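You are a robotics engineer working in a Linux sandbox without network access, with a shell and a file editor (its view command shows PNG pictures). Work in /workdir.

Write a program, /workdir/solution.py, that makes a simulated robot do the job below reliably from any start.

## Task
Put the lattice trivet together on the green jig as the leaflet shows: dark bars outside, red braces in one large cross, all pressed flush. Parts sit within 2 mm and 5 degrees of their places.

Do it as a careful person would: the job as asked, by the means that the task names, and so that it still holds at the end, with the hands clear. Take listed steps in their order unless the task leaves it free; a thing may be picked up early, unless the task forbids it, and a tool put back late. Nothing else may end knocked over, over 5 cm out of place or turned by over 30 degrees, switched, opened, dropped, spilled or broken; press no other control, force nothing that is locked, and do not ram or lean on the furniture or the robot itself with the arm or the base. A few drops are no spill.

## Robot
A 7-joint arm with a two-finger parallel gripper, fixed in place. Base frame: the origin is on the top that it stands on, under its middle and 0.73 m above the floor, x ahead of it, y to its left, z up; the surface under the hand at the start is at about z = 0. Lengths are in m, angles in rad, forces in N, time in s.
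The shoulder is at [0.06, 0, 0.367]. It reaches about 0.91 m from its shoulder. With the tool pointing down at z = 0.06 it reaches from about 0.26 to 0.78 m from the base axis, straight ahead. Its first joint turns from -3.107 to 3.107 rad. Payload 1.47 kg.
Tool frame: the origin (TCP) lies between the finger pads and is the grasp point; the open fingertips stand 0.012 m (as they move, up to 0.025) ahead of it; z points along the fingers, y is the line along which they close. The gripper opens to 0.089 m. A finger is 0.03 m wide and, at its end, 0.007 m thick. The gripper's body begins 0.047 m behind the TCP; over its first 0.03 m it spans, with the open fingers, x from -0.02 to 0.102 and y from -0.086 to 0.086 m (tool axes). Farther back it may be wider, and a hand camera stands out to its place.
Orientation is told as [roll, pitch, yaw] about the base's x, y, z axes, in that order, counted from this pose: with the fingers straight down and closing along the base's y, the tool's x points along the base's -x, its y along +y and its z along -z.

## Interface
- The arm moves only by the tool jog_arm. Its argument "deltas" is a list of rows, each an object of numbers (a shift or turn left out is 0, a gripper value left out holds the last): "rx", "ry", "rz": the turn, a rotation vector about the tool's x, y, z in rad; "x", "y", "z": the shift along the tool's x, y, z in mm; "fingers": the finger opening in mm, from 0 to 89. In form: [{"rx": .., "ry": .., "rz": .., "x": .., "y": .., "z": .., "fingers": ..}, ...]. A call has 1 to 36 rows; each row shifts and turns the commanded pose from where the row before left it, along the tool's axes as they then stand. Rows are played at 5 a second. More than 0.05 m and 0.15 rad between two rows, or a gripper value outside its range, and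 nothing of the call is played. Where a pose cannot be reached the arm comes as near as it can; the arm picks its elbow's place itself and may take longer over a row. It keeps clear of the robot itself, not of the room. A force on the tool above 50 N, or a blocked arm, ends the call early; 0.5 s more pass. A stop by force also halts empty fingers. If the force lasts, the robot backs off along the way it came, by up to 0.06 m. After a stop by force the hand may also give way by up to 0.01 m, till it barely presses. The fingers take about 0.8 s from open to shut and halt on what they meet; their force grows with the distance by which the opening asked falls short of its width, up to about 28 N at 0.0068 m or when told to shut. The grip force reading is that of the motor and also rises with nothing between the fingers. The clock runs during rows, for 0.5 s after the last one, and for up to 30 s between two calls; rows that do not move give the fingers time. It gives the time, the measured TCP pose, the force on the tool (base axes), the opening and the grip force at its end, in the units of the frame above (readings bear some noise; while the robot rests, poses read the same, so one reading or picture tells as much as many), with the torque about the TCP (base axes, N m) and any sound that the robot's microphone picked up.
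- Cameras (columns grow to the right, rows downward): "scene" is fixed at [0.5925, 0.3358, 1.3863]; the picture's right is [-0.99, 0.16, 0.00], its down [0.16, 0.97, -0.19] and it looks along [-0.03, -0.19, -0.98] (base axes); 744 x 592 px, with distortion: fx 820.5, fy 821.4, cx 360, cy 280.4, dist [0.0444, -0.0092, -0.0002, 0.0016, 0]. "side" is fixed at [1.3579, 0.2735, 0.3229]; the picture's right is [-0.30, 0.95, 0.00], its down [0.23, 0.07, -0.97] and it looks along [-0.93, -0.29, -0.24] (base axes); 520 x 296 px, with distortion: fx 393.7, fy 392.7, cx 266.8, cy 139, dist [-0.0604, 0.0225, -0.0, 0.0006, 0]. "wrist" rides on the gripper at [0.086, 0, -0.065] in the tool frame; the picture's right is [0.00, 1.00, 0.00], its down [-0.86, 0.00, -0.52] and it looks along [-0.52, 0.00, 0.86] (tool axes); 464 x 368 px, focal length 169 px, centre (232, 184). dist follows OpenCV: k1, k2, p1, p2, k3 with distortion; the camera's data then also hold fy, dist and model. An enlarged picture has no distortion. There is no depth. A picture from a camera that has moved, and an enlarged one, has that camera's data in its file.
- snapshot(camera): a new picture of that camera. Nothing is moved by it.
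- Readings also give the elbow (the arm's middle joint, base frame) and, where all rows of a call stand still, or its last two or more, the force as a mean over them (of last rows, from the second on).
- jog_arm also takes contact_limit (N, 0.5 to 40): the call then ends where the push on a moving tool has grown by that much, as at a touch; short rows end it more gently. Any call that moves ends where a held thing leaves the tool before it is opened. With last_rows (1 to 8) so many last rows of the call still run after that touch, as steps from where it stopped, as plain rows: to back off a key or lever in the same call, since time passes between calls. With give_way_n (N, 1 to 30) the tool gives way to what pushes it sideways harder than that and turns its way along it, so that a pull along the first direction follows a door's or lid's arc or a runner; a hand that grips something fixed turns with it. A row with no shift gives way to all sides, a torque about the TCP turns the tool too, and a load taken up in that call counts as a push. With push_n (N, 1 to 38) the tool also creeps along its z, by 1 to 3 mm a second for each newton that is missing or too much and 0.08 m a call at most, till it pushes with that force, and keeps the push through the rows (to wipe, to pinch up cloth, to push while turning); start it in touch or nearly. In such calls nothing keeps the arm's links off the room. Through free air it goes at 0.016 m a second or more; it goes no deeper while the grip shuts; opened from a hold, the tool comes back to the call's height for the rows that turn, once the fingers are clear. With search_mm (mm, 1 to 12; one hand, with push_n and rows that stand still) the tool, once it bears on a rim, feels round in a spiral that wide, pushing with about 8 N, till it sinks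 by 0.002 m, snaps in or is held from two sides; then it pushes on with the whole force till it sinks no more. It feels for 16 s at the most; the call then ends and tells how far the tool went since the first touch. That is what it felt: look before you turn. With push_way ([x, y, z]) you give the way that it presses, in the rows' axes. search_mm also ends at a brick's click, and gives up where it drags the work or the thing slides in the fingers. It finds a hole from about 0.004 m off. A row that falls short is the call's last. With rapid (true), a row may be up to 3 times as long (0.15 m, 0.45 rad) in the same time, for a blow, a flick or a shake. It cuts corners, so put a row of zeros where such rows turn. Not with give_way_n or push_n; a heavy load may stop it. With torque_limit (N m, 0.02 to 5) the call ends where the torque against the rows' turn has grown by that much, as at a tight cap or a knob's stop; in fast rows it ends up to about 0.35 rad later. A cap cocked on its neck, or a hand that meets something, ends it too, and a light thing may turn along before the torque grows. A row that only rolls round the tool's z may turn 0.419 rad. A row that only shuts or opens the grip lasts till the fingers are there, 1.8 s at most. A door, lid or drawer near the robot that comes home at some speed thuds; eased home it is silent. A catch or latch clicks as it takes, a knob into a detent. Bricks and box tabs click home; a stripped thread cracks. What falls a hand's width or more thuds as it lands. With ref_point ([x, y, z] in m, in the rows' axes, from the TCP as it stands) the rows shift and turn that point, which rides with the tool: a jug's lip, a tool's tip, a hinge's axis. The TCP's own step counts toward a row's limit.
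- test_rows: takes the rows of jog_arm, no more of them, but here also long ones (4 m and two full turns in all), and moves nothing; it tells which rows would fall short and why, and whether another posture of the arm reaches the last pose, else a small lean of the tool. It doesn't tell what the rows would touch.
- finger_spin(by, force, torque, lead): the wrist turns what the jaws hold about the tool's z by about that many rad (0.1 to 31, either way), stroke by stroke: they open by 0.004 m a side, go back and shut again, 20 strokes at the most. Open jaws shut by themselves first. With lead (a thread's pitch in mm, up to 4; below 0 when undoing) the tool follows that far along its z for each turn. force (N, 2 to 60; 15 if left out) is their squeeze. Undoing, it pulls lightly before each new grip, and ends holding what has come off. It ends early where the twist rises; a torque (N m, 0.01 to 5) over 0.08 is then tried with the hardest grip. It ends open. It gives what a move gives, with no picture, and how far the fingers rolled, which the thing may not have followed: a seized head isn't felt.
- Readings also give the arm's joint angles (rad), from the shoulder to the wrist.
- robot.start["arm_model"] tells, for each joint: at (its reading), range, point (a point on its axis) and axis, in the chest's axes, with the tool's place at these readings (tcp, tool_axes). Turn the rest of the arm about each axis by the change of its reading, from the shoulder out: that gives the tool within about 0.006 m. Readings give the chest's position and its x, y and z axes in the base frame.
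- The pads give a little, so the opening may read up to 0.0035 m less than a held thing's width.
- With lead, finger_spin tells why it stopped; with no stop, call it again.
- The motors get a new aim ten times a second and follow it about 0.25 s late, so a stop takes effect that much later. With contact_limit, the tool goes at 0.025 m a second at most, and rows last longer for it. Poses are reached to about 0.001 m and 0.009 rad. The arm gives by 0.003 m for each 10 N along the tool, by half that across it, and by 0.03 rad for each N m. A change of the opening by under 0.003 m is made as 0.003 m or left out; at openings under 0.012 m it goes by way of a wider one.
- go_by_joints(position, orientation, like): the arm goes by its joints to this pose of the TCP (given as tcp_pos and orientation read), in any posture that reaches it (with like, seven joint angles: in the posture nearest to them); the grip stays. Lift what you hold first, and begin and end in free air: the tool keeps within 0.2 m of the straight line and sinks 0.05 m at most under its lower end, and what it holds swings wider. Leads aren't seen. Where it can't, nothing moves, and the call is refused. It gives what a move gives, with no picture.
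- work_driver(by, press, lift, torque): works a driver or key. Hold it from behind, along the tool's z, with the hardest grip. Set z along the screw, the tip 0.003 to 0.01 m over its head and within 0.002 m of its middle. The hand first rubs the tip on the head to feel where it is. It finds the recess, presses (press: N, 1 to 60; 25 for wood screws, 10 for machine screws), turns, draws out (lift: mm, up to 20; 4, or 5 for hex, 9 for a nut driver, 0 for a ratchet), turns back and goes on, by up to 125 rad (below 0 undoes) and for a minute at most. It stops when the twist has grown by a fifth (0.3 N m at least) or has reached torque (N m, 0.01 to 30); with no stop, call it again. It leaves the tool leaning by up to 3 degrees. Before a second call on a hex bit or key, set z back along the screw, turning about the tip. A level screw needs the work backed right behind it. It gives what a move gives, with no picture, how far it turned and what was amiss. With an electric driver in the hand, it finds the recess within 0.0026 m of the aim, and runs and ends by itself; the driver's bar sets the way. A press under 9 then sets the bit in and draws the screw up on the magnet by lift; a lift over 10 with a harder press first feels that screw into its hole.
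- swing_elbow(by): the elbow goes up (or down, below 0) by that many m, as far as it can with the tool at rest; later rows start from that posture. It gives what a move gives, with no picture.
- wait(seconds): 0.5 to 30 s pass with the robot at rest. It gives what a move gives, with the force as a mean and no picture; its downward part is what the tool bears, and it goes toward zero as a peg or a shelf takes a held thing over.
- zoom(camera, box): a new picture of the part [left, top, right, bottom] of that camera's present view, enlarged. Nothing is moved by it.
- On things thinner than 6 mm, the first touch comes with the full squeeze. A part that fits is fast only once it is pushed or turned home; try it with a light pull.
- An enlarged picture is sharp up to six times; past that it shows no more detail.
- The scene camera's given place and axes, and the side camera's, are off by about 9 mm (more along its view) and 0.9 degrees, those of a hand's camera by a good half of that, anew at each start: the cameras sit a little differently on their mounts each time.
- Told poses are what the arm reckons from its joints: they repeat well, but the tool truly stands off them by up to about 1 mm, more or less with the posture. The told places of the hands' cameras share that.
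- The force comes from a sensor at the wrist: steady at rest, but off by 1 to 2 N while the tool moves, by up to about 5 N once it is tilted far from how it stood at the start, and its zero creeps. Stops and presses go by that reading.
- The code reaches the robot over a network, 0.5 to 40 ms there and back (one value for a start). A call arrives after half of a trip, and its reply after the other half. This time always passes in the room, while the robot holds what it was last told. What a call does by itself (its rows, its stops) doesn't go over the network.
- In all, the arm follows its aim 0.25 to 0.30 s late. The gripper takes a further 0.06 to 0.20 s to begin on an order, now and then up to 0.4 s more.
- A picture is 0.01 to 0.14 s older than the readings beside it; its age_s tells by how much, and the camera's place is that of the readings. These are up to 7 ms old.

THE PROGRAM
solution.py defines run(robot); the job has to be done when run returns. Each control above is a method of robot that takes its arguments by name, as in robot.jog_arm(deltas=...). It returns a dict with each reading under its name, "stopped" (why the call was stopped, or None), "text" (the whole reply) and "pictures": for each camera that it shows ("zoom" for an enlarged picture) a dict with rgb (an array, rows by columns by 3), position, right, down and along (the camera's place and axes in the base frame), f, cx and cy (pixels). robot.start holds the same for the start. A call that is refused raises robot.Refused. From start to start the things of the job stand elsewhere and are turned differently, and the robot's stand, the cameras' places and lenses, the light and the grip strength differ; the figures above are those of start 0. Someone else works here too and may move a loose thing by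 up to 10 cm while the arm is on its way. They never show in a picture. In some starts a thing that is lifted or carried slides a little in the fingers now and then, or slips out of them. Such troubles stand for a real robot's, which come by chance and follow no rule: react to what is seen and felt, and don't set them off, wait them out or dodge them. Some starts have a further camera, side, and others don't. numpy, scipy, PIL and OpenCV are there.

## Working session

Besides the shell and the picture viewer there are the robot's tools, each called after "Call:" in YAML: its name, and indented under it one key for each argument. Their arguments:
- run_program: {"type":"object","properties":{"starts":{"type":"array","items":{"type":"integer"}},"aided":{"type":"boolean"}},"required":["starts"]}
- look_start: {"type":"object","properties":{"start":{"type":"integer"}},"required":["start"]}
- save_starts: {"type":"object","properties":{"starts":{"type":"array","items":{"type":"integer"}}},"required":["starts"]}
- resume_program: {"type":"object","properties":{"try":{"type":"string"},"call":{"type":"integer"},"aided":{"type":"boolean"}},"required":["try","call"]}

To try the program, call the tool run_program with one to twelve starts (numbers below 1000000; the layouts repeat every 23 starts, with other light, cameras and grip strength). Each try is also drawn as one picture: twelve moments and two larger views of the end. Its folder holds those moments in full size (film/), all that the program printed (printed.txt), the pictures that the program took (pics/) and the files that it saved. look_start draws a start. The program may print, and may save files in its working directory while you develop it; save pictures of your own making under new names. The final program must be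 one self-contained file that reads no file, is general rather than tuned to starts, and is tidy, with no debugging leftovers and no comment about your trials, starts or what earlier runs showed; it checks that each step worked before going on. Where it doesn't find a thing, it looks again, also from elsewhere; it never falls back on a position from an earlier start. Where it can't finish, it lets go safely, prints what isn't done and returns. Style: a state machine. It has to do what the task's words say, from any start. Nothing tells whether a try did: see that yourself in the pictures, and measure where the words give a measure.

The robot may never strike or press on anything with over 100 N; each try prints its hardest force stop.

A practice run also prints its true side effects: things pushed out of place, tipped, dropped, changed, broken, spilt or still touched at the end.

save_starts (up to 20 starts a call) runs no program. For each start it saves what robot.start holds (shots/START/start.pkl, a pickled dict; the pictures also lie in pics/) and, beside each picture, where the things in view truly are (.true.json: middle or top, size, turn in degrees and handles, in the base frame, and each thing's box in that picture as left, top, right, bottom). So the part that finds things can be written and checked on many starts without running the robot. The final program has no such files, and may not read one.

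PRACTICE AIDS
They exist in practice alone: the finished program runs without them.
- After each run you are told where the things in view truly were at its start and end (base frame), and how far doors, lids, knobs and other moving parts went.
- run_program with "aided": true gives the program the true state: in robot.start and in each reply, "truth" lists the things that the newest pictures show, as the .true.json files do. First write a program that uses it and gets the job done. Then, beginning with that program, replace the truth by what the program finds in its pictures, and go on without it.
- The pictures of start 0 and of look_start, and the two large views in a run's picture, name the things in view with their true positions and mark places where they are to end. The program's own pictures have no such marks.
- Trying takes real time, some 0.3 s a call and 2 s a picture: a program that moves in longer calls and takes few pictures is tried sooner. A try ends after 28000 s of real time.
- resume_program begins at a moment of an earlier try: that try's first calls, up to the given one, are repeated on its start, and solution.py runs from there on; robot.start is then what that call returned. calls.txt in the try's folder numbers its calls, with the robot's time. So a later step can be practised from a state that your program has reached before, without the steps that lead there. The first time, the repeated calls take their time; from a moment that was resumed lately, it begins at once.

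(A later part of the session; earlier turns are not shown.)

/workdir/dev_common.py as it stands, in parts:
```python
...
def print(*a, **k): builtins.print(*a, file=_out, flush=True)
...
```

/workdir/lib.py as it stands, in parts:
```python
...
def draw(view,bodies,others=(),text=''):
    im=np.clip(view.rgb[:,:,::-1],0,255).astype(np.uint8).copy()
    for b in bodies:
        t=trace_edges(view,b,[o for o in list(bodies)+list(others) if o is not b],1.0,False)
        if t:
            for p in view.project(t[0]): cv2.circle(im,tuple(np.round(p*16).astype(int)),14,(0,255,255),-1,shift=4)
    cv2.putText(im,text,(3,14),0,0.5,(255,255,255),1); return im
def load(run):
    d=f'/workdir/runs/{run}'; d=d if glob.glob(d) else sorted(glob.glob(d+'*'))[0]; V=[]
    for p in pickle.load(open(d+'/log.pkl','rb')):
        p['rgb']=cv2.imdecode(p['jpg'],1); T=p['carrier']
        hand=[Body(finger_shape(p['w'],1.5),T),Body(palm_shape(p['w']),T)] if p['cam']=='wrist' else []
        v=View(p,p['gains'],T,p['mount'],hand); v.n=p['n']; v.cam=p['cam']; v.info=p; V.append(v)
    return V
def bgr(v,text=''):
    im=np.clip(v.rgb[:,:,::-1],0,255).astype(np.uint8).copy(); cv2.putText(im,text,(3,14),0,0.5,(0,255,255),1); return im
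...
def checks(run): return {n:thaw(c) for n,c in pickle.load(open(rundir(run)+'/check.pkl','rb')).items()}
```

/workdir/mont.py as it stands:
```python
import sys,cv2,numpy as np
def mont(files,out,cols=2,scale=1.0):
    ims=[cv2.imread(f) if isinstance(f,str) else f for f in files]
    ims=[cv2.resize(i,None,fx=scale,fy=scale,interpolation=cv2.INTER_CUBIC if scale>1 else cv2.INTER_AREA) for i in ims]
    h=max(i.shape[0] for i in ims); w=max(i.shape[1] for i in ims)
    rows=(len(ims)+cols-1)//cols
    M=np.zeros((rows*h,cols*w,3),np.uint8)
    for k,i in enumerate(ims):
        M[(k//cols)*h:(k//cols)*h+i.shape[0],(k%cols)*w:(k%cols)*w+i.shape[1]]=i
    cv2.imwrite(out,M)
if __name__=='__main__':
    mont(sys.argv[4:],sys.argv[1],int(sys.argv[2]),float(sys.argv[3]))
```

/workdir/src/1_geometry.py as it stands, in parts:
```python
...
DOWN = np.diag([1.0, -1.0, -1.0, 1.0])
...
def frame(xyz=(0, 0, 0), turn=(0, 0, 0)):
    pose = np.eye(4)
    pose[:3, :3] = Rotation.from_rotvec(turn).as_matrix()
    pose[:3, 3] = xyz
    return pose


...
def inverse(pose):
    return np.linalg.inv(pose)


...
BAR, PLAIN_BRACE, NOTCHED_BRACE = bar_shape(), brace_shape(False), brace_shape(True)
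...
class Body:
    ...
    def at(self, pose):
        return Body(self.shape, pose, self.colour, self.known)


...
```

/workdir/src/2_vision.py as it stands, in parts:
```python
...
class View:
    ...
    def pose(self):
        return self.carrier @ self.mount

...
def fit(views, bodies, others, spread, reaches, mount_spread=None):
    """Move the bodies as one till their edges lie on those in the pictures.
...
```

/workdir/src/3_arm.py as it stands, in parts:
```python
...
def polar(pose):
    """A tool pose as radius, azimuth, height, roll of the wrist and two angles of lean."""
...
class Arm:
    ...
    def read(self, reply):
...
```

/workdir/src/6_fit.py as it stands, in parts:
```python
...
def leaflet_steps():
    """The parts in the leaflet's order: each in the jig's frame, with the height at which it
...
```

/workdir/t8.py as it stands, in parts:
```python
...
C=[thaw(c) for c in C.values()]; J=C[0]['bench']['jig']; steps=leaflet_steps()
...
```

View /workdir/pics/a.png

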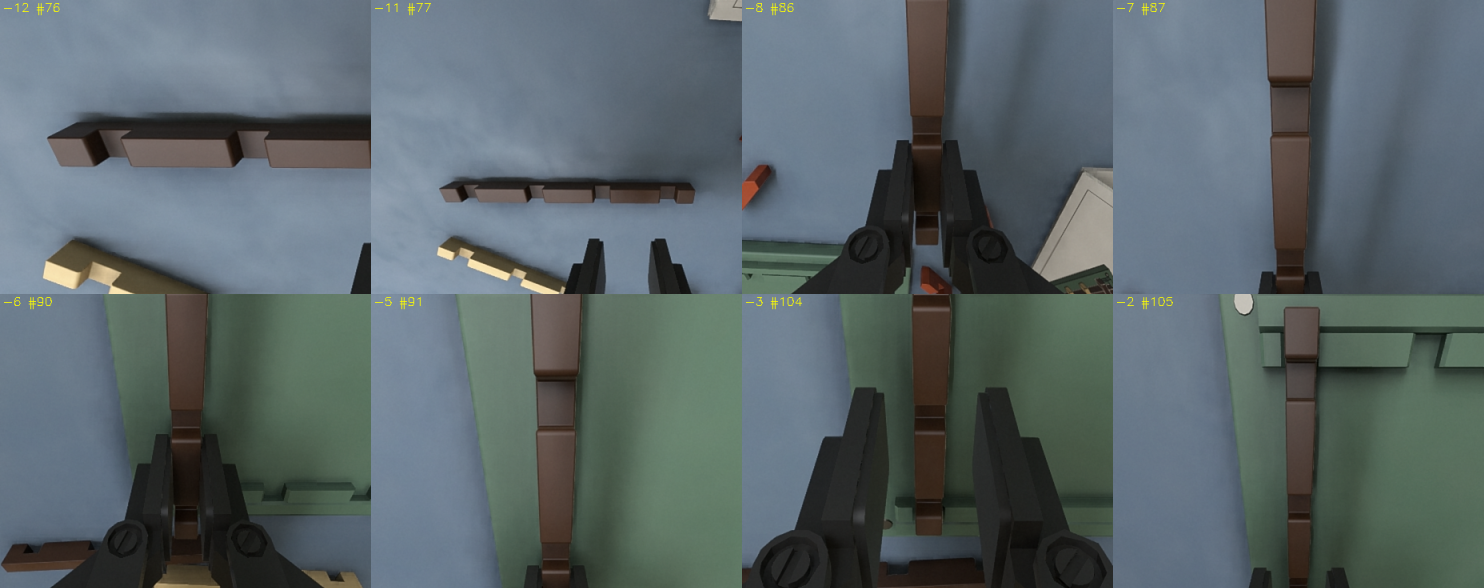

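```bash
cd /workdir && grep -B9 -A44 "#135 " runs/016_start46/log.txt | grep -v "^   #1[4-9]" | cut -c1-150; python3 - <<'EOF'
exec(open('lib.py').read())
V=load('016_start46'); idx=[i for i,v in enumerate(V) if 130<=v.n<=175]
print([(i,V[i].n,V[i].cam) for i in idx])
mont([bgr(V[i],f'{i} #{V[i].n}') for i in idx if V[i].cam=='wrist'][:16],'pics/a.png',4,0.8)
EOF
```

```text
STATE choose 3
CHECKPOINT 127
STATE take 3
   #129 jog n10  [597.  289.2  65.3] F [0.4, 0.2, 0.7] w 24.0 M [-0.02, 0.06, 0.01] t 164.1  {'mean force': [0.3, 0.27, 0.7]}
    grasp [609.814   0.494  30.904  -0.301   0.      0.   ] 24 [ 3.     0.    22.922]
    refit light 0.98 0.011 [0.409 0.459 0.058]
   #132 jog n12  [597.  289.5  47.2] F [0.4, 0.4, 0.7] w 24.0 M [-0.05, 0.06, 0.0] t 167.3  {'mean force': [0.3, 0.36, 0.65]}
   #133 jog n10 {'contact_limit': 6} [596.8 289.2  31.3] F [0.2, 0.3, 0.4] w 24.0 M [-0.04, 0.05, 0.01] t 169.9  {'mean force': [0.23, 0.34, 0.49]}
   #134 jog n1  [596.5 289.7  31.1] F [0.0, 0.1, 0.6] w 12.2 M [0.0, 0.01, 0.01] t 171.1  {'mean force': [0.11, 0.21, 0.59]}
   #135 jog n9  [596.6 289.7  66.9] F [0.0, 0.4, 0.5] w 0.0 M [-0.04, 0.01, 0.01] t 173.3 stopped in row 9: the held thing left the tool; the commande
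Setback: the arm did not arrive (stopped in row 9: the held thing left the tool; the commanded pose is now the measured one).
STATE recover 3
DROPPED
   #136 jog n4  [596.6 289.8  66.9] F [0.0, 0.5, 0.6] w 24.0 M [-0.06, 0.0, 0.01] t 175.1  {'mean force': [0.04, 0.47, 0.49]}
STATE survey 3
   #139 jog n24  [ 289.4 -191.   352.8] F [0.2, 0.4, 0.3] w 24.0 M [-0.05, 0.02, 0.0] t 180.6  {'mean force': [-0.21, 0.59, 0.62]}
STATE choose 3
CHECKPOINT 143
STATE inspect 3
    refit light 0.57 0.126 [3.248 0.972 0.291]
    id light [274.6  72.5   8.2] [0.157 0.112 0.009 0.212]
STATE choose 3
CHECKPOINT 148
STATE inspect 3
    refit dark 0.48 0.092 [ 2.511  2.111 -0.604]
    id light [229.6  30.1   8.2] [0.16  0.108 0.014 0.214]
STATE choose 3
CHECKPOINT 153
STATE inspect 3
    id light [594.3 289.7   8. ] [0.021 0.254 0.14  0.149]
STATE choose 3
CHECKPOINT 158
STATE take 3
    grasp [610.656   0.495  31.025  -0.305   0.      0.   ] 24 [ 3.     0.    23.012]
    refit light 0.92 0.009 [ 0.601 -0.029  0.024]
    held free 0.93 0.002 0.32 [-2.797  0.057 22.937] d [-0.406  0.057  0.263] [-0.08  -3.963 -0.507]
    held 0.91 [-2.676  0.058 22.672] d [-0.284  0.058 -0.002] [-0.03  -0.005 -0.495]
STATE insert 3
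    held free 0.81 0.015 2.81 [-2.593  0.094 19.866] d [ 0.083  0.036 -2.807] [-0.017 -1.282 -0.076]
    held 0.81 [-2.593  0.094 19.866] d [ 0.083  0.036 -2.807] [-0.017 -1.282 -0.076]
    lattice 0.79 [ 0.048  0.037 -0.333] [-0.34   0.183  0.169]
    err [ 0.038  0.199 -9.054] [ 2.192 -0.607 -3.412] release 0.0
    above 3.054290708654193 [ 0.622 -0.692] [-0.015 -0.003]
[(56, 130, 'wrist'), (57, 131, 'wrist'), (58, 137, 'wrist'), (59, 140, 'scene'), (60, 141, 'scene'), (61, 142, 'scene'), (62, 143, 'scene'), (63, 146, 'wrist'), (64, 147, 'wrist'), (65, 148, 'wrist'), (66, 151, 'wrist'), (67, 152, 'wrist'), (68, 153, 'wrist'), (69, 156, 'wrist'), (70, 157, 'wrist'), (71, 158, 'wrist'), (72, 161, 'wrist'), (73, 162, 'wrist'), (74, 167, 'wrist'), (75, 168, 'wrist'), (76, 171, 'wrist'), (77, 172, 'wrist'), (78, 173, 'wrist')]
```

View /workdir/pics/a.png

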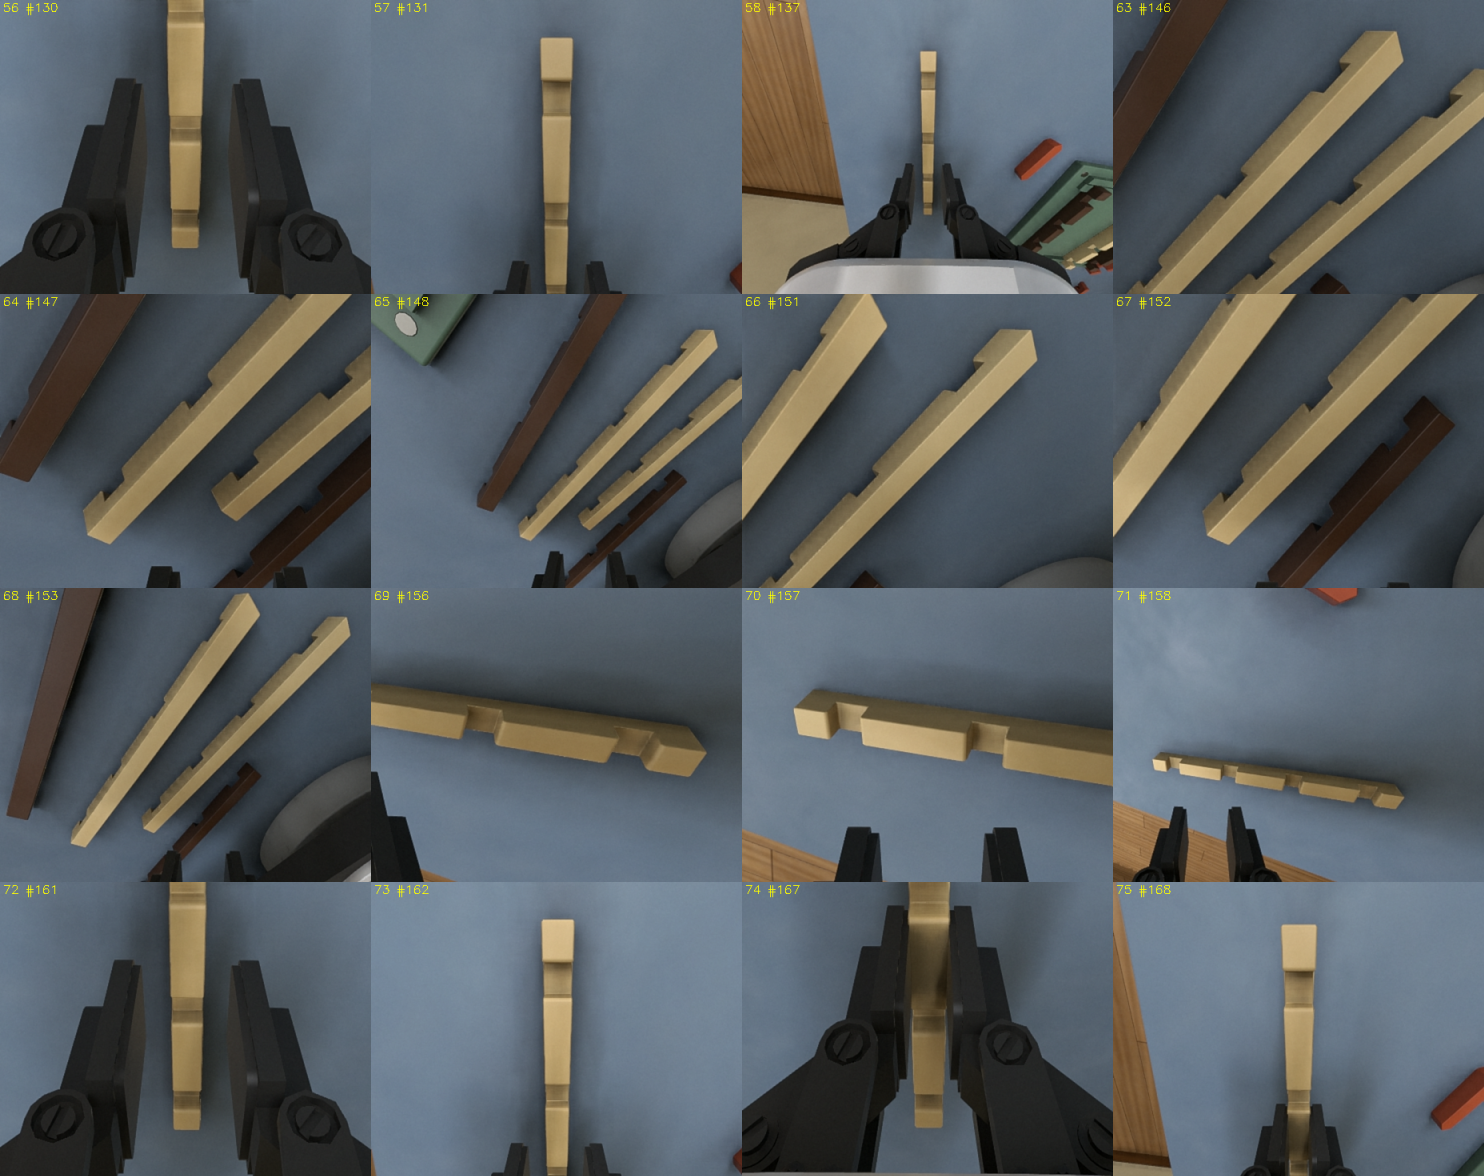

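```bash
cd /workdir && cat > t10.py <<'EOF'
exec(open('lib.py').read())
steps=leaflet_steps()
V=load('016_start46'); C=checks('016_start46'); J=list(C.values())[0]['bench']['jig']
G=V[76:79]; T=G[0].carrier; placed=[s.part.at(J.pose@s.part.pose) for s in steps[:3]]
p=Body(BAR,T@frame((-2.676,0.058,22.672))@DOWN,'light'); ims=[draw(v,[p],[J]+placed) for v in G[:2]]
for r in (4,2,1.2,0.8):
    s=fit(G,[p],[J]+placed,np.r_[3,.5,3,.002,.05,.004],(r,)); h=inverse(T)@p.pose; print(r,s,h[:3,3],1000*h[2,0])
ims+=[draw(v,[p],[J]+placed) for v in G[:2]]
mont(ims,'pics/a.png',2,1.5)
EOF
python3 t10.py; grep -A26 "#196 " runs/016_start31/log.txt | cut -c1-170
```

```text
4 1.0 [-2.975  0.077 21.655] -11.992298022964453
2 1.0 [-2.987  0.077 21.679] -11.914661659022759
1.2 0.8607142857142858 [-2.566  0.074 21.805] -9.251496263893396
0.8 0.8571428571428571 [-2.499  0.074 21.717] -9.659623984442387
   #196 jog n13  [205.5  67.9  78.4] F [-0.7, -0.4, 0.2] w 24.1 M [0.06, -0.08, -0.02] t 257.5 stopped in row 9: the arm was blocked (arm near the robot's body); the comm
Setback: the arm did not arrive (stopped in row 9: the arm was blocked (arm near the robot's body); the commanded pose is now the measured one).
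STATE recover 5
STATE survey 5
   #198 jog n19  [ 291.2 -191.7  351.4] F [-0.8, -0.3, 0.5] w 24.1 M [0.03, -0.11, -0.01] t 261.9  {'mean force': [-0.81, -0.36, 0.5], 'stops so far': 1}
STATE choose 5
CHECKPOINT 202
STATE take 5
   #204 jog n22  [204.9  84.8  64.3] F [-0.6, -0.2, 0.7] w 24.1 M [0.05, -0.1, -0.01] t 267.8  {'mean force': [-0.64, -0.16, 0.66], 'stops so far': 1}
    grasp [160.438   0.525  30.237   0.732  -0.016   0.16 ] 24 [88.466 -1.789 21.804]
    refit dark 0.95 0.006 [ 1.18  -0.427 -0.002]
   #207 jog n12  [201.7  81.4  45.6] F [-0.7, -0.2, 0.7] w 24.1 M [0.03, -0.1, 0.0] t 271.0  {'mean force': [-0.81, -0.19, 0.62], 'stops so far': 1}
   #208 jog n11 {'contact_limit': 6} [199.8  79.7  30.3] F [-0.9, -0.2, 0.4] w 24.1 M [0.02, -0.14, 0.0] t 273.8  {'mean force': [-0.81, -0.18, 0.54], 'stops so far': 1}
   #209 jog n1  [199.8  79.7  30.2] F [-0.6, -0.1, 1.2] w 11.9 M [-0.05, -0.08, -0.01] t 274.9  {'mean force': [-0.84, -0.23, 0.65], 'stops so far': 1}
   #210 jog n8  [199.5  79.5  66.1] F [-0.7, -0.2, 0.3] w 11.9 M [0.05, -0.11, 0.01] t 277.8  {'mean force': [-0.71, -0.4, 0.32], 'stops so far': 1}
    held free 1.0 0.063 0.38 [-85.539   1.389  33.   ] d [-0.859  1.389  0.245] [ -0.935  -5.103 -10.335]
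    held 1.0 [-84.983   1.391  32.716] d [-0.303  1.391 -0.039] [-1.14  -0.059 -9.826]
STATE insert 5
STATE set_down 5
   #214 jog n17  [436.1 260.7  54.2] F [-0.9, -0.1, 0.4] w 11.9 M [0.04, -0.13, -0.01] t 283.1  {'mean force': [-0.67, -0.29, 0.23], 'stops so far': 1}
    held free 1.0 0.011 6.72 [-83.204   1.142  38.841] d [ 1.779 -0.25   6.125] [ 0.999 79.963  1.044]
    held 1.0 [-83.204   1.142  38.841] d [ 1.779 -0.25   6.125] [ 0.999 79.963  1.044]
   #217 jog n1  [436.7 261.   53.6] F [-0.5, -0.5, 0.6] w 11.9 M [0.1, -0.11, -0.01] t 284.0  {'stops so far': 1}
   #218 jog n16 {'contact_limit': 4} [437.3 261.4  30. ] F [-0.7, -0.5, 1.3] w 11.9 M [0.09, -0.12, -0.01] t 287.3 stopped in row 14: touch {'stops so far': 1}
    down -0.0727966322607756
   #219 jog n4  [437.3 261.4  30. ] F [-0.9, -0.5, 0.8] w 20.3 M [0.08, -0.13, 0.0] t 289.2  {'mean force': [-0.7, -0.61, 0.93], 'stops so far': 1}
   #220 jog n6  [442.3 265.1  63.1] F [-1.2, -0.3, 0.6] w 20.3 M [0.03, -0.17, 0.01] t 291.0  {'mean force': [-1.08, -0.35, 0.86], 'stops so far': 1}
```

View /workdir/pics/a.png

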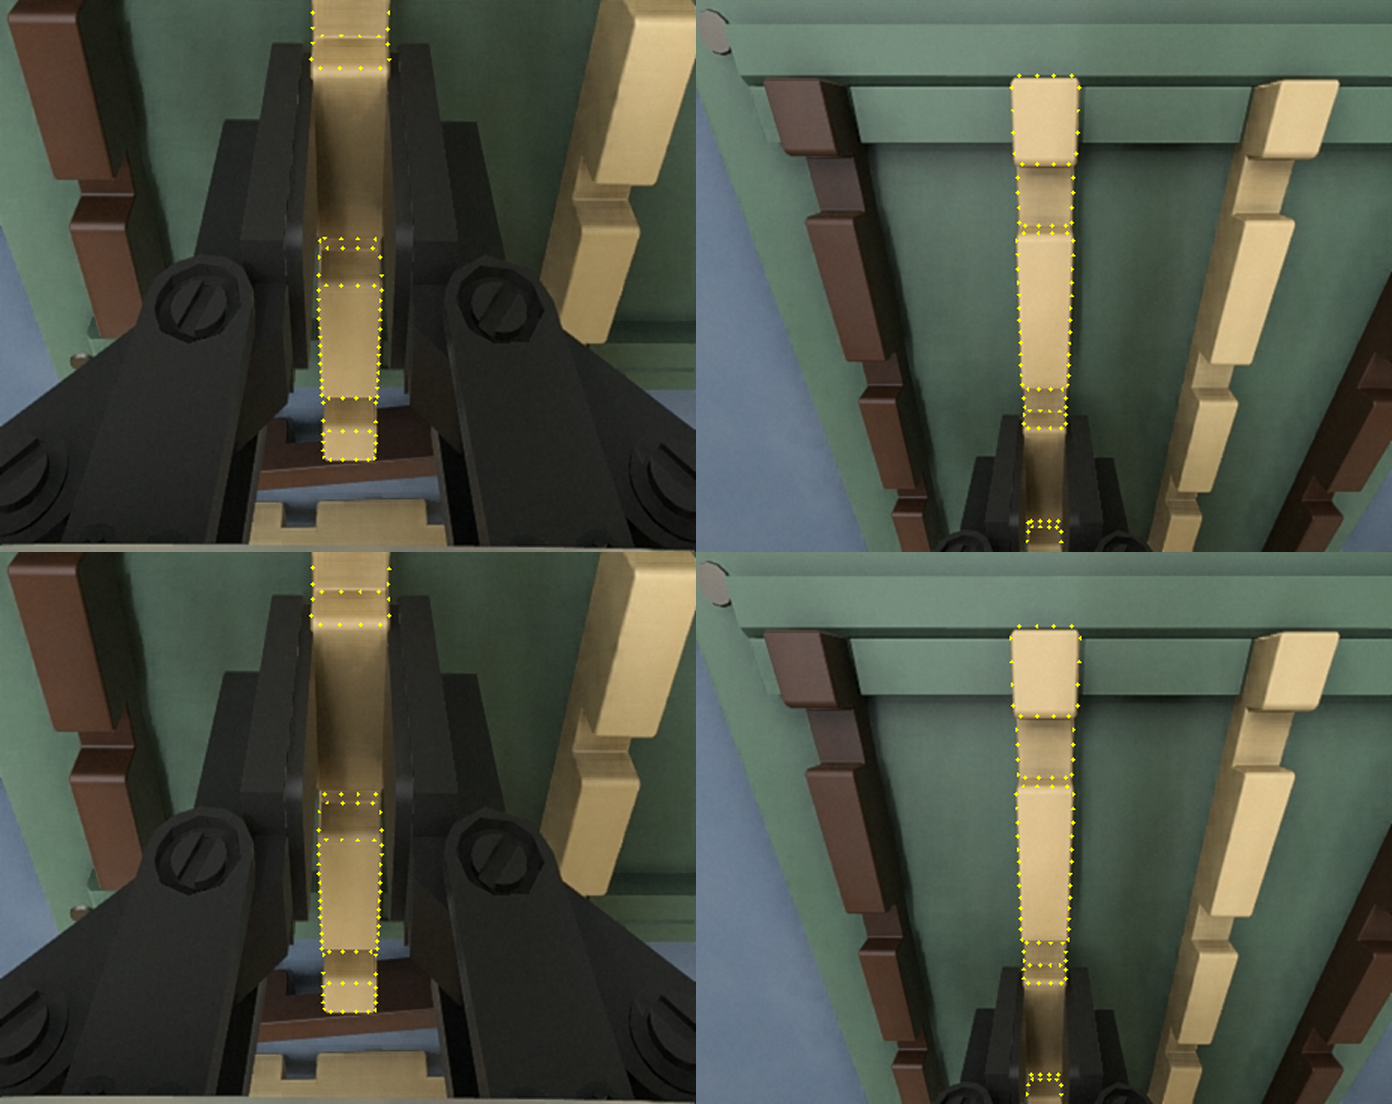

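```bash
cd /workdir && cat > t11.py <<'EOF'
import glob,re,sys,numpy as np
np.set_printoptions(precision=2,suppress=True,linewidth=170)
R=[]
for d in sorted(sum((glob.glob('/workdir/runs/'+a+'*') for a in sys.argv[1:]),[])):
    cnt=0
    for l in open(d+'/log.txt'):
        w=l.split()
        if l.startswith('   #'): n=w[0]
        if l.startswith('STATE'): st,k=w[1],int(w[2]); cnt=0 if st=='take' else cnt
        if 'held free' in l:
            cnt+=1; a=[np.array(x.split(),float) for x in re.findall(r'\[(.*?)\]',l)]
            if cnt<=2:
                R.append(np.r_[k>=8,k>=4,a[1][[0,2]],a[2][1]])
                if abs(a[1][0])>1.2 or abs(a[1][2])>1.6 or abs(a[2][1])>(25 if k<8 else 50) or float(w[2])<0.65: print(d[14:],n,st,k,w[2:5],a[0],a[1],a[2])
R=np.array(R)
for m in (R[:,1]==0,(R[:,1]==1)&(R[:,0]==0),R[:,0]==1): print(m.sum(),np.median(R[m,2:],0),np.percentile(np.abs(R[m,2:]),90,0))
EOF
python3 t11.py 015 016
```

```text
016_start24 #292 insert 8 ['0.87', '0.193', '2.0'] [ 7.31 -0.15 28.93] [-0.31 -0.06  2.  ] [ -0.3  -19.01  -1.93]
016_start24 #380 insert 11 ['0.97', '0.002', '1.82'] [ 0.34 -0.15 28.24] [ 0.13 -0.06  1.82] [-0.2   4.32 -2.96]
016_start25 #201 insert 4 ['0.98', '0.021', '1.95'] [-3.48  0.07 23.27] [-0.15 -0.09 -1.88] [ 0.02 21.11 -2.41]
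016_start26 #117 insert 2 ['0.81', '0.011', '1.95'] [-3.87  0.04 21.03] [ 0.06  0.02 -1.95] [-0.03  2.22 -0.2 ]
016_start27 #85 take 1 ['0.73', '0.01', '1.02'] [48.63 -0.35 22.26] [-2.62 -0.35 -0.27] [ 0.02 15.22 -8.42]
016_start27 #89 insert 1 ['0.72', '0.025', '1.17'] [47.49 -0.28 22.68] [-3.63  0.09  0.15] [ 0.16 17.4   0.06]
016_start28 #347 insert 9 ['0.9', '0.274', '1.53'] [ 0.92  0.2  26.09] [ 1.5  -0.09 -1.53] [-0.67 22.71  0.34]
016_start31 #83 take 1 ['0.74', '0.01', '1.09'] [49.34 -0.27 22.71] [-3.01 -0.27 -0.34] [-0.02 16.19 -9.52]
016_start31 #87 insert 1 ['0.65', '0.041', '1.53'] [48.05 -0.21 22.9 ] [-3.54  0.07 -0.15] [ 0.27 22.71 -0.41]
016_start31 #125 insert 2 ['0.69', '0.009', '1.93'] [-3.54  0.31 21.02] [-0.41  0.1  -1.93] [ 0.07  3.81 -1.12]
016_start31 #157 insert 3 ['0.77', '0.011', '1.88'] [-3.16  0.32 20.17] [ 0.12  0.04 -1.88] [-0.11 -5.26 -1.  ]
016_start31 #214 set_down 5 ['1.0', '0.011', '6.72'] [-83.2    1.14  38.84] [ 1.78 -0.25  6.12] [ 1.   79.96  1.04]
016_start34 #87 insert 1 ['0.91', '0.064', '1.66'] [71.13  0.29 20.41] [ 0.76  0.32 -1.66] [ 0.03 12.88  2.25]
016_start34 #218 insert 5 ['0.92', '0.059', '2.07'] [-2.69  0.45 23.48] [ 0.    0.27 -1.99] [ 0.09 22.7   3.38]
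016_start46 #109 insert 2 ['0.79', '0.012', '1.95'] [-3.77  0.1  20.36] [ 0.06  0.02 -1.95] [-0.04  0.11  0.43]
016_start46 #170 insert 3 ['0.81', '0.015', '2.81'] [-2.59  0.09 19.87] [ 0.08  0.04 -2.81] [-0.02 -1.28 -0.08]
94 [-0.    0.12 -2.21] [0.57 0.84 9.99]
79 [ 0.02 -0.3   1.4 ] [ 0.49  1.18 10.02]
86 [ 0.09  0.01 -0.93] [ 0.92  1.23 21.57]
```

```bash
cd /workdir && grep -B4 "#343 " runs/016_start24/log.txt | cut -c1-120;  grep -B4 "#240 " runs/016_start34/log.txt | cut -c1-120; grep -A80 "#240 " runs/016_start34/log.txt | grep -v "^   #" | cut -c1-120 | head -40; python3 - <<'EOF'
exec(open('lib.py').read())
V=load('016_start34'); idx=[i for i,v in enumerate(V) if 235<=v.n<=280]
print([(i,V[i].n,V[i].cam[0]) for i in idx])
W=load('016_start24'); j=[i for i,v in enumerate(W) if 336<=v.n<=346]
mont([bgr(V[i],f'{i} #{V[i].n}') for i in idx if V[i].cam=='wrist'][:9]+[bgr(W[i],f'24: #{W[i].n}') for i in j][:3],'pics/a.png',4,0.8)
EOF
```

```text
    refit red 1.0 0.007 [ 0.11  -0.029  0.01 ]
   #340 jog n12  [ 272.8 -136.8   50.9] F [-0.5, -0.9, 0.4] w 22.1 M [0.13, -0.08, 0.0] t 472.7  {'mean force': [-0.47, 
   #341 jog n10 {'contact_limit': 6} [ 272.8 -136.6   34.4] F [-0.5, -0.8, 0.4] w 22.1 M [0.11, -0.08, 0.0] t 475.3  {'m
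   #342 jog n1  [ 272.7 -136.6   34.3] F [-0.6, -0.9, 0.4] w 9.9 M [0.12, -0.09, 0.0] t 476.5  {'mean force': [-0.51, -0
   #343 jog n8  [ 272.8 -136.6   68.1] F [-0.9, -0.6, 0.5] w 0.0 M [0.1, -0.14, -0.01] t 478.0 stopped in row 6: the hel
   #236 jog n9  [287.1 186.8  69.2] F [-0.2, -0.1, -0.8] w 12.0 M [-0.01, -0.04, 0.0] t 313.5  {'mean force': [-0.21, -0
    held free 1.0 0.054 1.39 [-3.219  0.189 23.829] d [ 0.114  0.189 -1.385] [ 0.064 10.111  0.314]
    held 1.0 [-3.265  0.002 25.209] d [ 0.068  0.002 -0.005] [ 0.005 -0.002 -1.075]
STATE insert 6
   #240 jog n16  [425.6 109.9  69.6] F [-0.2, -0.2, -0.1] w 0.0 M [0.01, -0.03, 0.01] t 315.9 stopped in row 9: the held
Setback: the arm did not arrive (stopped in row 9: the held thing left the tool; the commanded pose is now the measured 
STATE recover 6
DROPPED
STATE survey 6
STATE choose 6
CHECKPOINT 248
STATE take 6
    grasp [190.277   0.347  33.991   1.224   0.      0.   ] 24 [ 3.     0.    25.417]
    refit light 0.99 0.004 [-0.532 -0.276  0.092]
    held free 1.0 0.051 1.67 [-2.897  0.277 23.387] d [-0.232  0.277 -1.556] [ 0.041 19.11   2.753]
    held 0.89 [-2.945  0.026 24.947] d [-0.28   0.026  0.003] [-0.01   0.035 -0.174]
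STATE insert 6
    held free 0.99 0.006 1.21 [-2.923  0.228 23.822] d [ 0.022  0.202 -1.124] [-0.012 13.771  2.77 ]
    held 1.0 [-2.951  0.068 24.948] d [-0.006  0.042  0.001] [-0.005  0.032  0.915]
    lattice 0.82 [ 0.495  0.276 -0.225] [0.005 0.061 0.927]
    err [  0.298   0.405 -19.371] [0.018 4.074 0.548] release 0.0
    above 7.369363411759039 [0.281 0.192] [0.017 0.033]
      push 7.169363411759036 [0.381 0.193] [-1.267 -2.013 -5.123] [0.04 0.01 0.06]
    above 0.2693634117590449 [-0.209 -0.189] [-0.385 -0.603]
STATE press 6
    proud 12 -0.8959253197601953
STATE choose 7
CHECKPOINT 273
STATE inspect 7
    refit red 0.77 0.074 [-0.01  -0.411 -0.377]
    id light [320.9 154.6   6.2] [0.275 0.216 0.186 0.08 ]
STATE choose 7
CHECKPOINT 278
Setback: the upper light bar is not in sight.
STATE recover 7
STATE survey 7
STATE choose 7
CHECKPOINT 284
Setback: the upper light bar is not in sight.
STATE recover 7
STATE survey 7
STATE choose 7
CHECKPOINT 290
Setback: the upper light bar is not in sight.
STATE recover 7
[(94, 237, 'w'), (95, 238, 'w'), (96, 242, 'w'), (97, 245, 's'), (98, 246, 's'), (99, 247, 's'), (100, 248, 's'), (101, 251, 'w'), (102, 252, 'w'), (103, 257, 'w'), (104, 258, 'w'), (105, 261, 'w'), (106, 262, 'w'), (107, 263, 'w'), (108, 276, 'w'), (109, 277, 'w'), (110, 278, 'w')]
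```

View /workdir/pics/a.png

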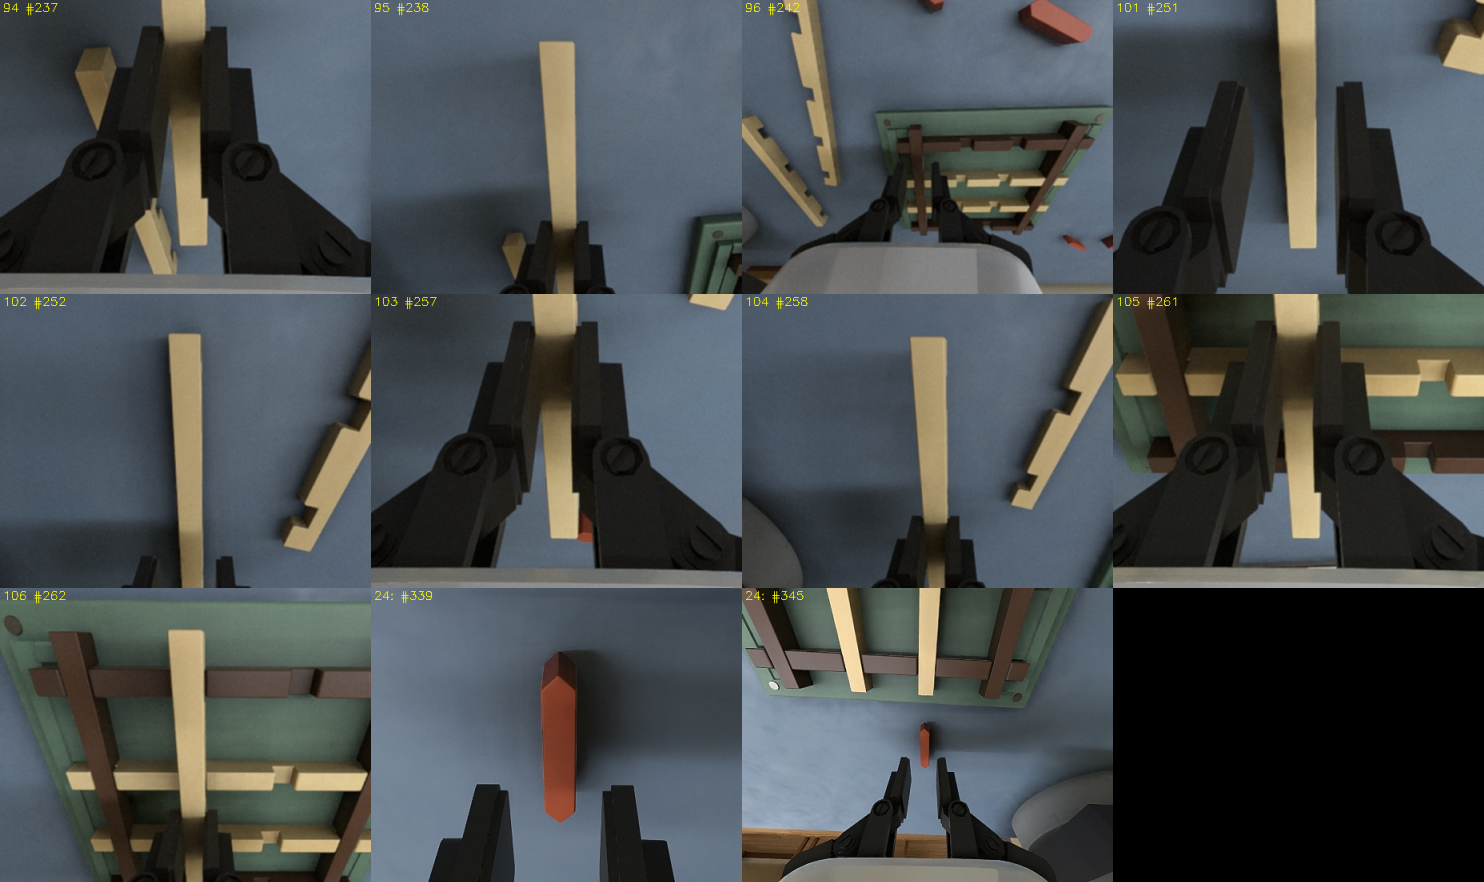

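```bash
cd /workdir && for s in 26 29; do grep " test " runs/016_start$s/log.txt | tail -150 | sed 's/#[0-9]*//' | cut -c1-150 | sed 's/[0-9]\+/N/g' | sort | uniq -c | sort -rn | head -4; grep " test " runs/016_start$s/log.txt | tail -2; grep " jog " runs/016_start$s/log.txt | tail -1 | cut -c1-80; done; grep -c . runs/016_start26/calls.txt; tail -2 runs/016_start26/calls.txt | cut -c1-400; python3 - <<'EOF'
exec(open('lib.py').read())
for s in (26,29):
    C=checks(f'016_start{s}'); c=C[max(C)]; print(c['arm']['joints'], polar(c['arm']['aim']), c['arm']['opening'])
    print([(n,np.round(x['arm']['joints'][[2,4]],2)) for n,x in C.items()][::2])
EOF
```

```text
     32     test would fall short: row N, N, N (row N: the arm is stretched; short by N.N m and N.N rad; another posture of the arm reaches the last p
     18     test would fall short: row N, N, N, N, N (row N: joint N at its end (N is at the shoulder); short by N.N m and N.N rad; another posture of the
     17     test would fall short: row N, N (row N: the arm is stretched; short by N.N m and N.N rad; another posture of the arm reaches the last pose)
     10     test would fall short: row N, N, N, N (row N: the arm is stretched; short by N.N m and N.N rad; another posture of the arm reaches the last 
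   #685 test would fall short: row 14, 15 (row 14: the arm is stretched; short by 0.032 m and 0.035 rad; another posture of the arm reaches the last pose)
   #686 test would fall short: row 11, 12, 13, 14, 17, 20 (row 11: joint 6 at its end (1 is at the shoulder); short by 0.016 m and 0.105 rad; another posture of the arm reaches the last pose)
   #466 jog n5  [500.1   2.3  81. ] F [0.4, 0.1, 0.5] w 0.0 M [-0.02, 0.04, 0.0]
     11     test would fall short: row N, N, N, N, N, N, N, N, N, N, N, N, N, N, N, N, N, N, N, N, N, N, N, N (row N: joint N, N at i
     10     test would fall short: row N, N, N, N, N, N, N, N, N, N, N, N, N, N (row N: joint N, N at its end (N is at the shoulder); short by N.
      9     test would fall short: row N, N, N, N, N, N, N, N, N, N, N, N, N, N (row N: joint N, N at its end (N is at the shoulder); short by N.N
      9     test would fall short: row N, N, N, N, N, N, N, N, N, N, N, N, N, N (row N: joint N at its end (N is at the shoulder); short by N.N m and N
   #801 test would fall short: row 11, 12, 13, 14, 15, 16, 17, 18, 19, 20, 21, 22, 23, 24, 25, 26, 27, 28, 29, 30, 31, 32, 33, 34 (row 11: joint 6, 7 at its end (1 is at the shoulder); short by 0.032 m and 0.017 r
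   #802 test would fall short: row 19, 20, 21, 22, 23, 24, 25, 26, 27, 28, 29, 33 (row 19: the arm is stretched; short by 0.013 m and 0.105 rad; another posture of the arm reaches the last pose)
   #387 jog n6  [437.4 -87.4  82.4] F [-0.1, -0.3, -0.1] w 0.0 M [0.04, 0.0, 0.0
686
685 514.6 s test_rows
686 514.6 s test_rows
[ 0.812  1.363 -1.328  1.852 -1.709 -1.281  2.93 ] [439.512   0.005  81.798  -0.792  -0.     -0.   ] 0.0
[(33, array([0.13, 0.08])), (43, array([-0.19,  0.04])), (70, array([ 0.24, -0.26])), (100, array([-0.09,  0.05])), (127, array([ 0.17, -0.18])), (137, array([-0.14, -0.39])), (177, array([ 0.27, -0.27])), (204, array([ 1.05, -2.38])), (249, array([-0.74, -2.35])), (293, array([-0.88, -2.2 ])), (317, array([-1.18, -1.9 ])), (357, array([-1.37, -1.75])), (432, array([-1.43, -1.55])), (466, array([-1.33, -1.71]))]
[-1.115  1.201  1.278  2.115  1.752 -1.145 -3.026] [388.105  -0.228  82.299   1.015   0.      0.   ] 0.0
[(33, array([-0.52, -0.35])), (43, array([-0.26,  0.23])), (70, array([-0.41,  0.43])), (99, array([-0.42,  0.43])), (109, array([-0.13, -0.02])), (124, array([-0.72,  0.19])), (151, array([-0.59,  0.62])), (178, array([0.97, 2.1 ])), (387, array([1.28, 1.75]))]
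```

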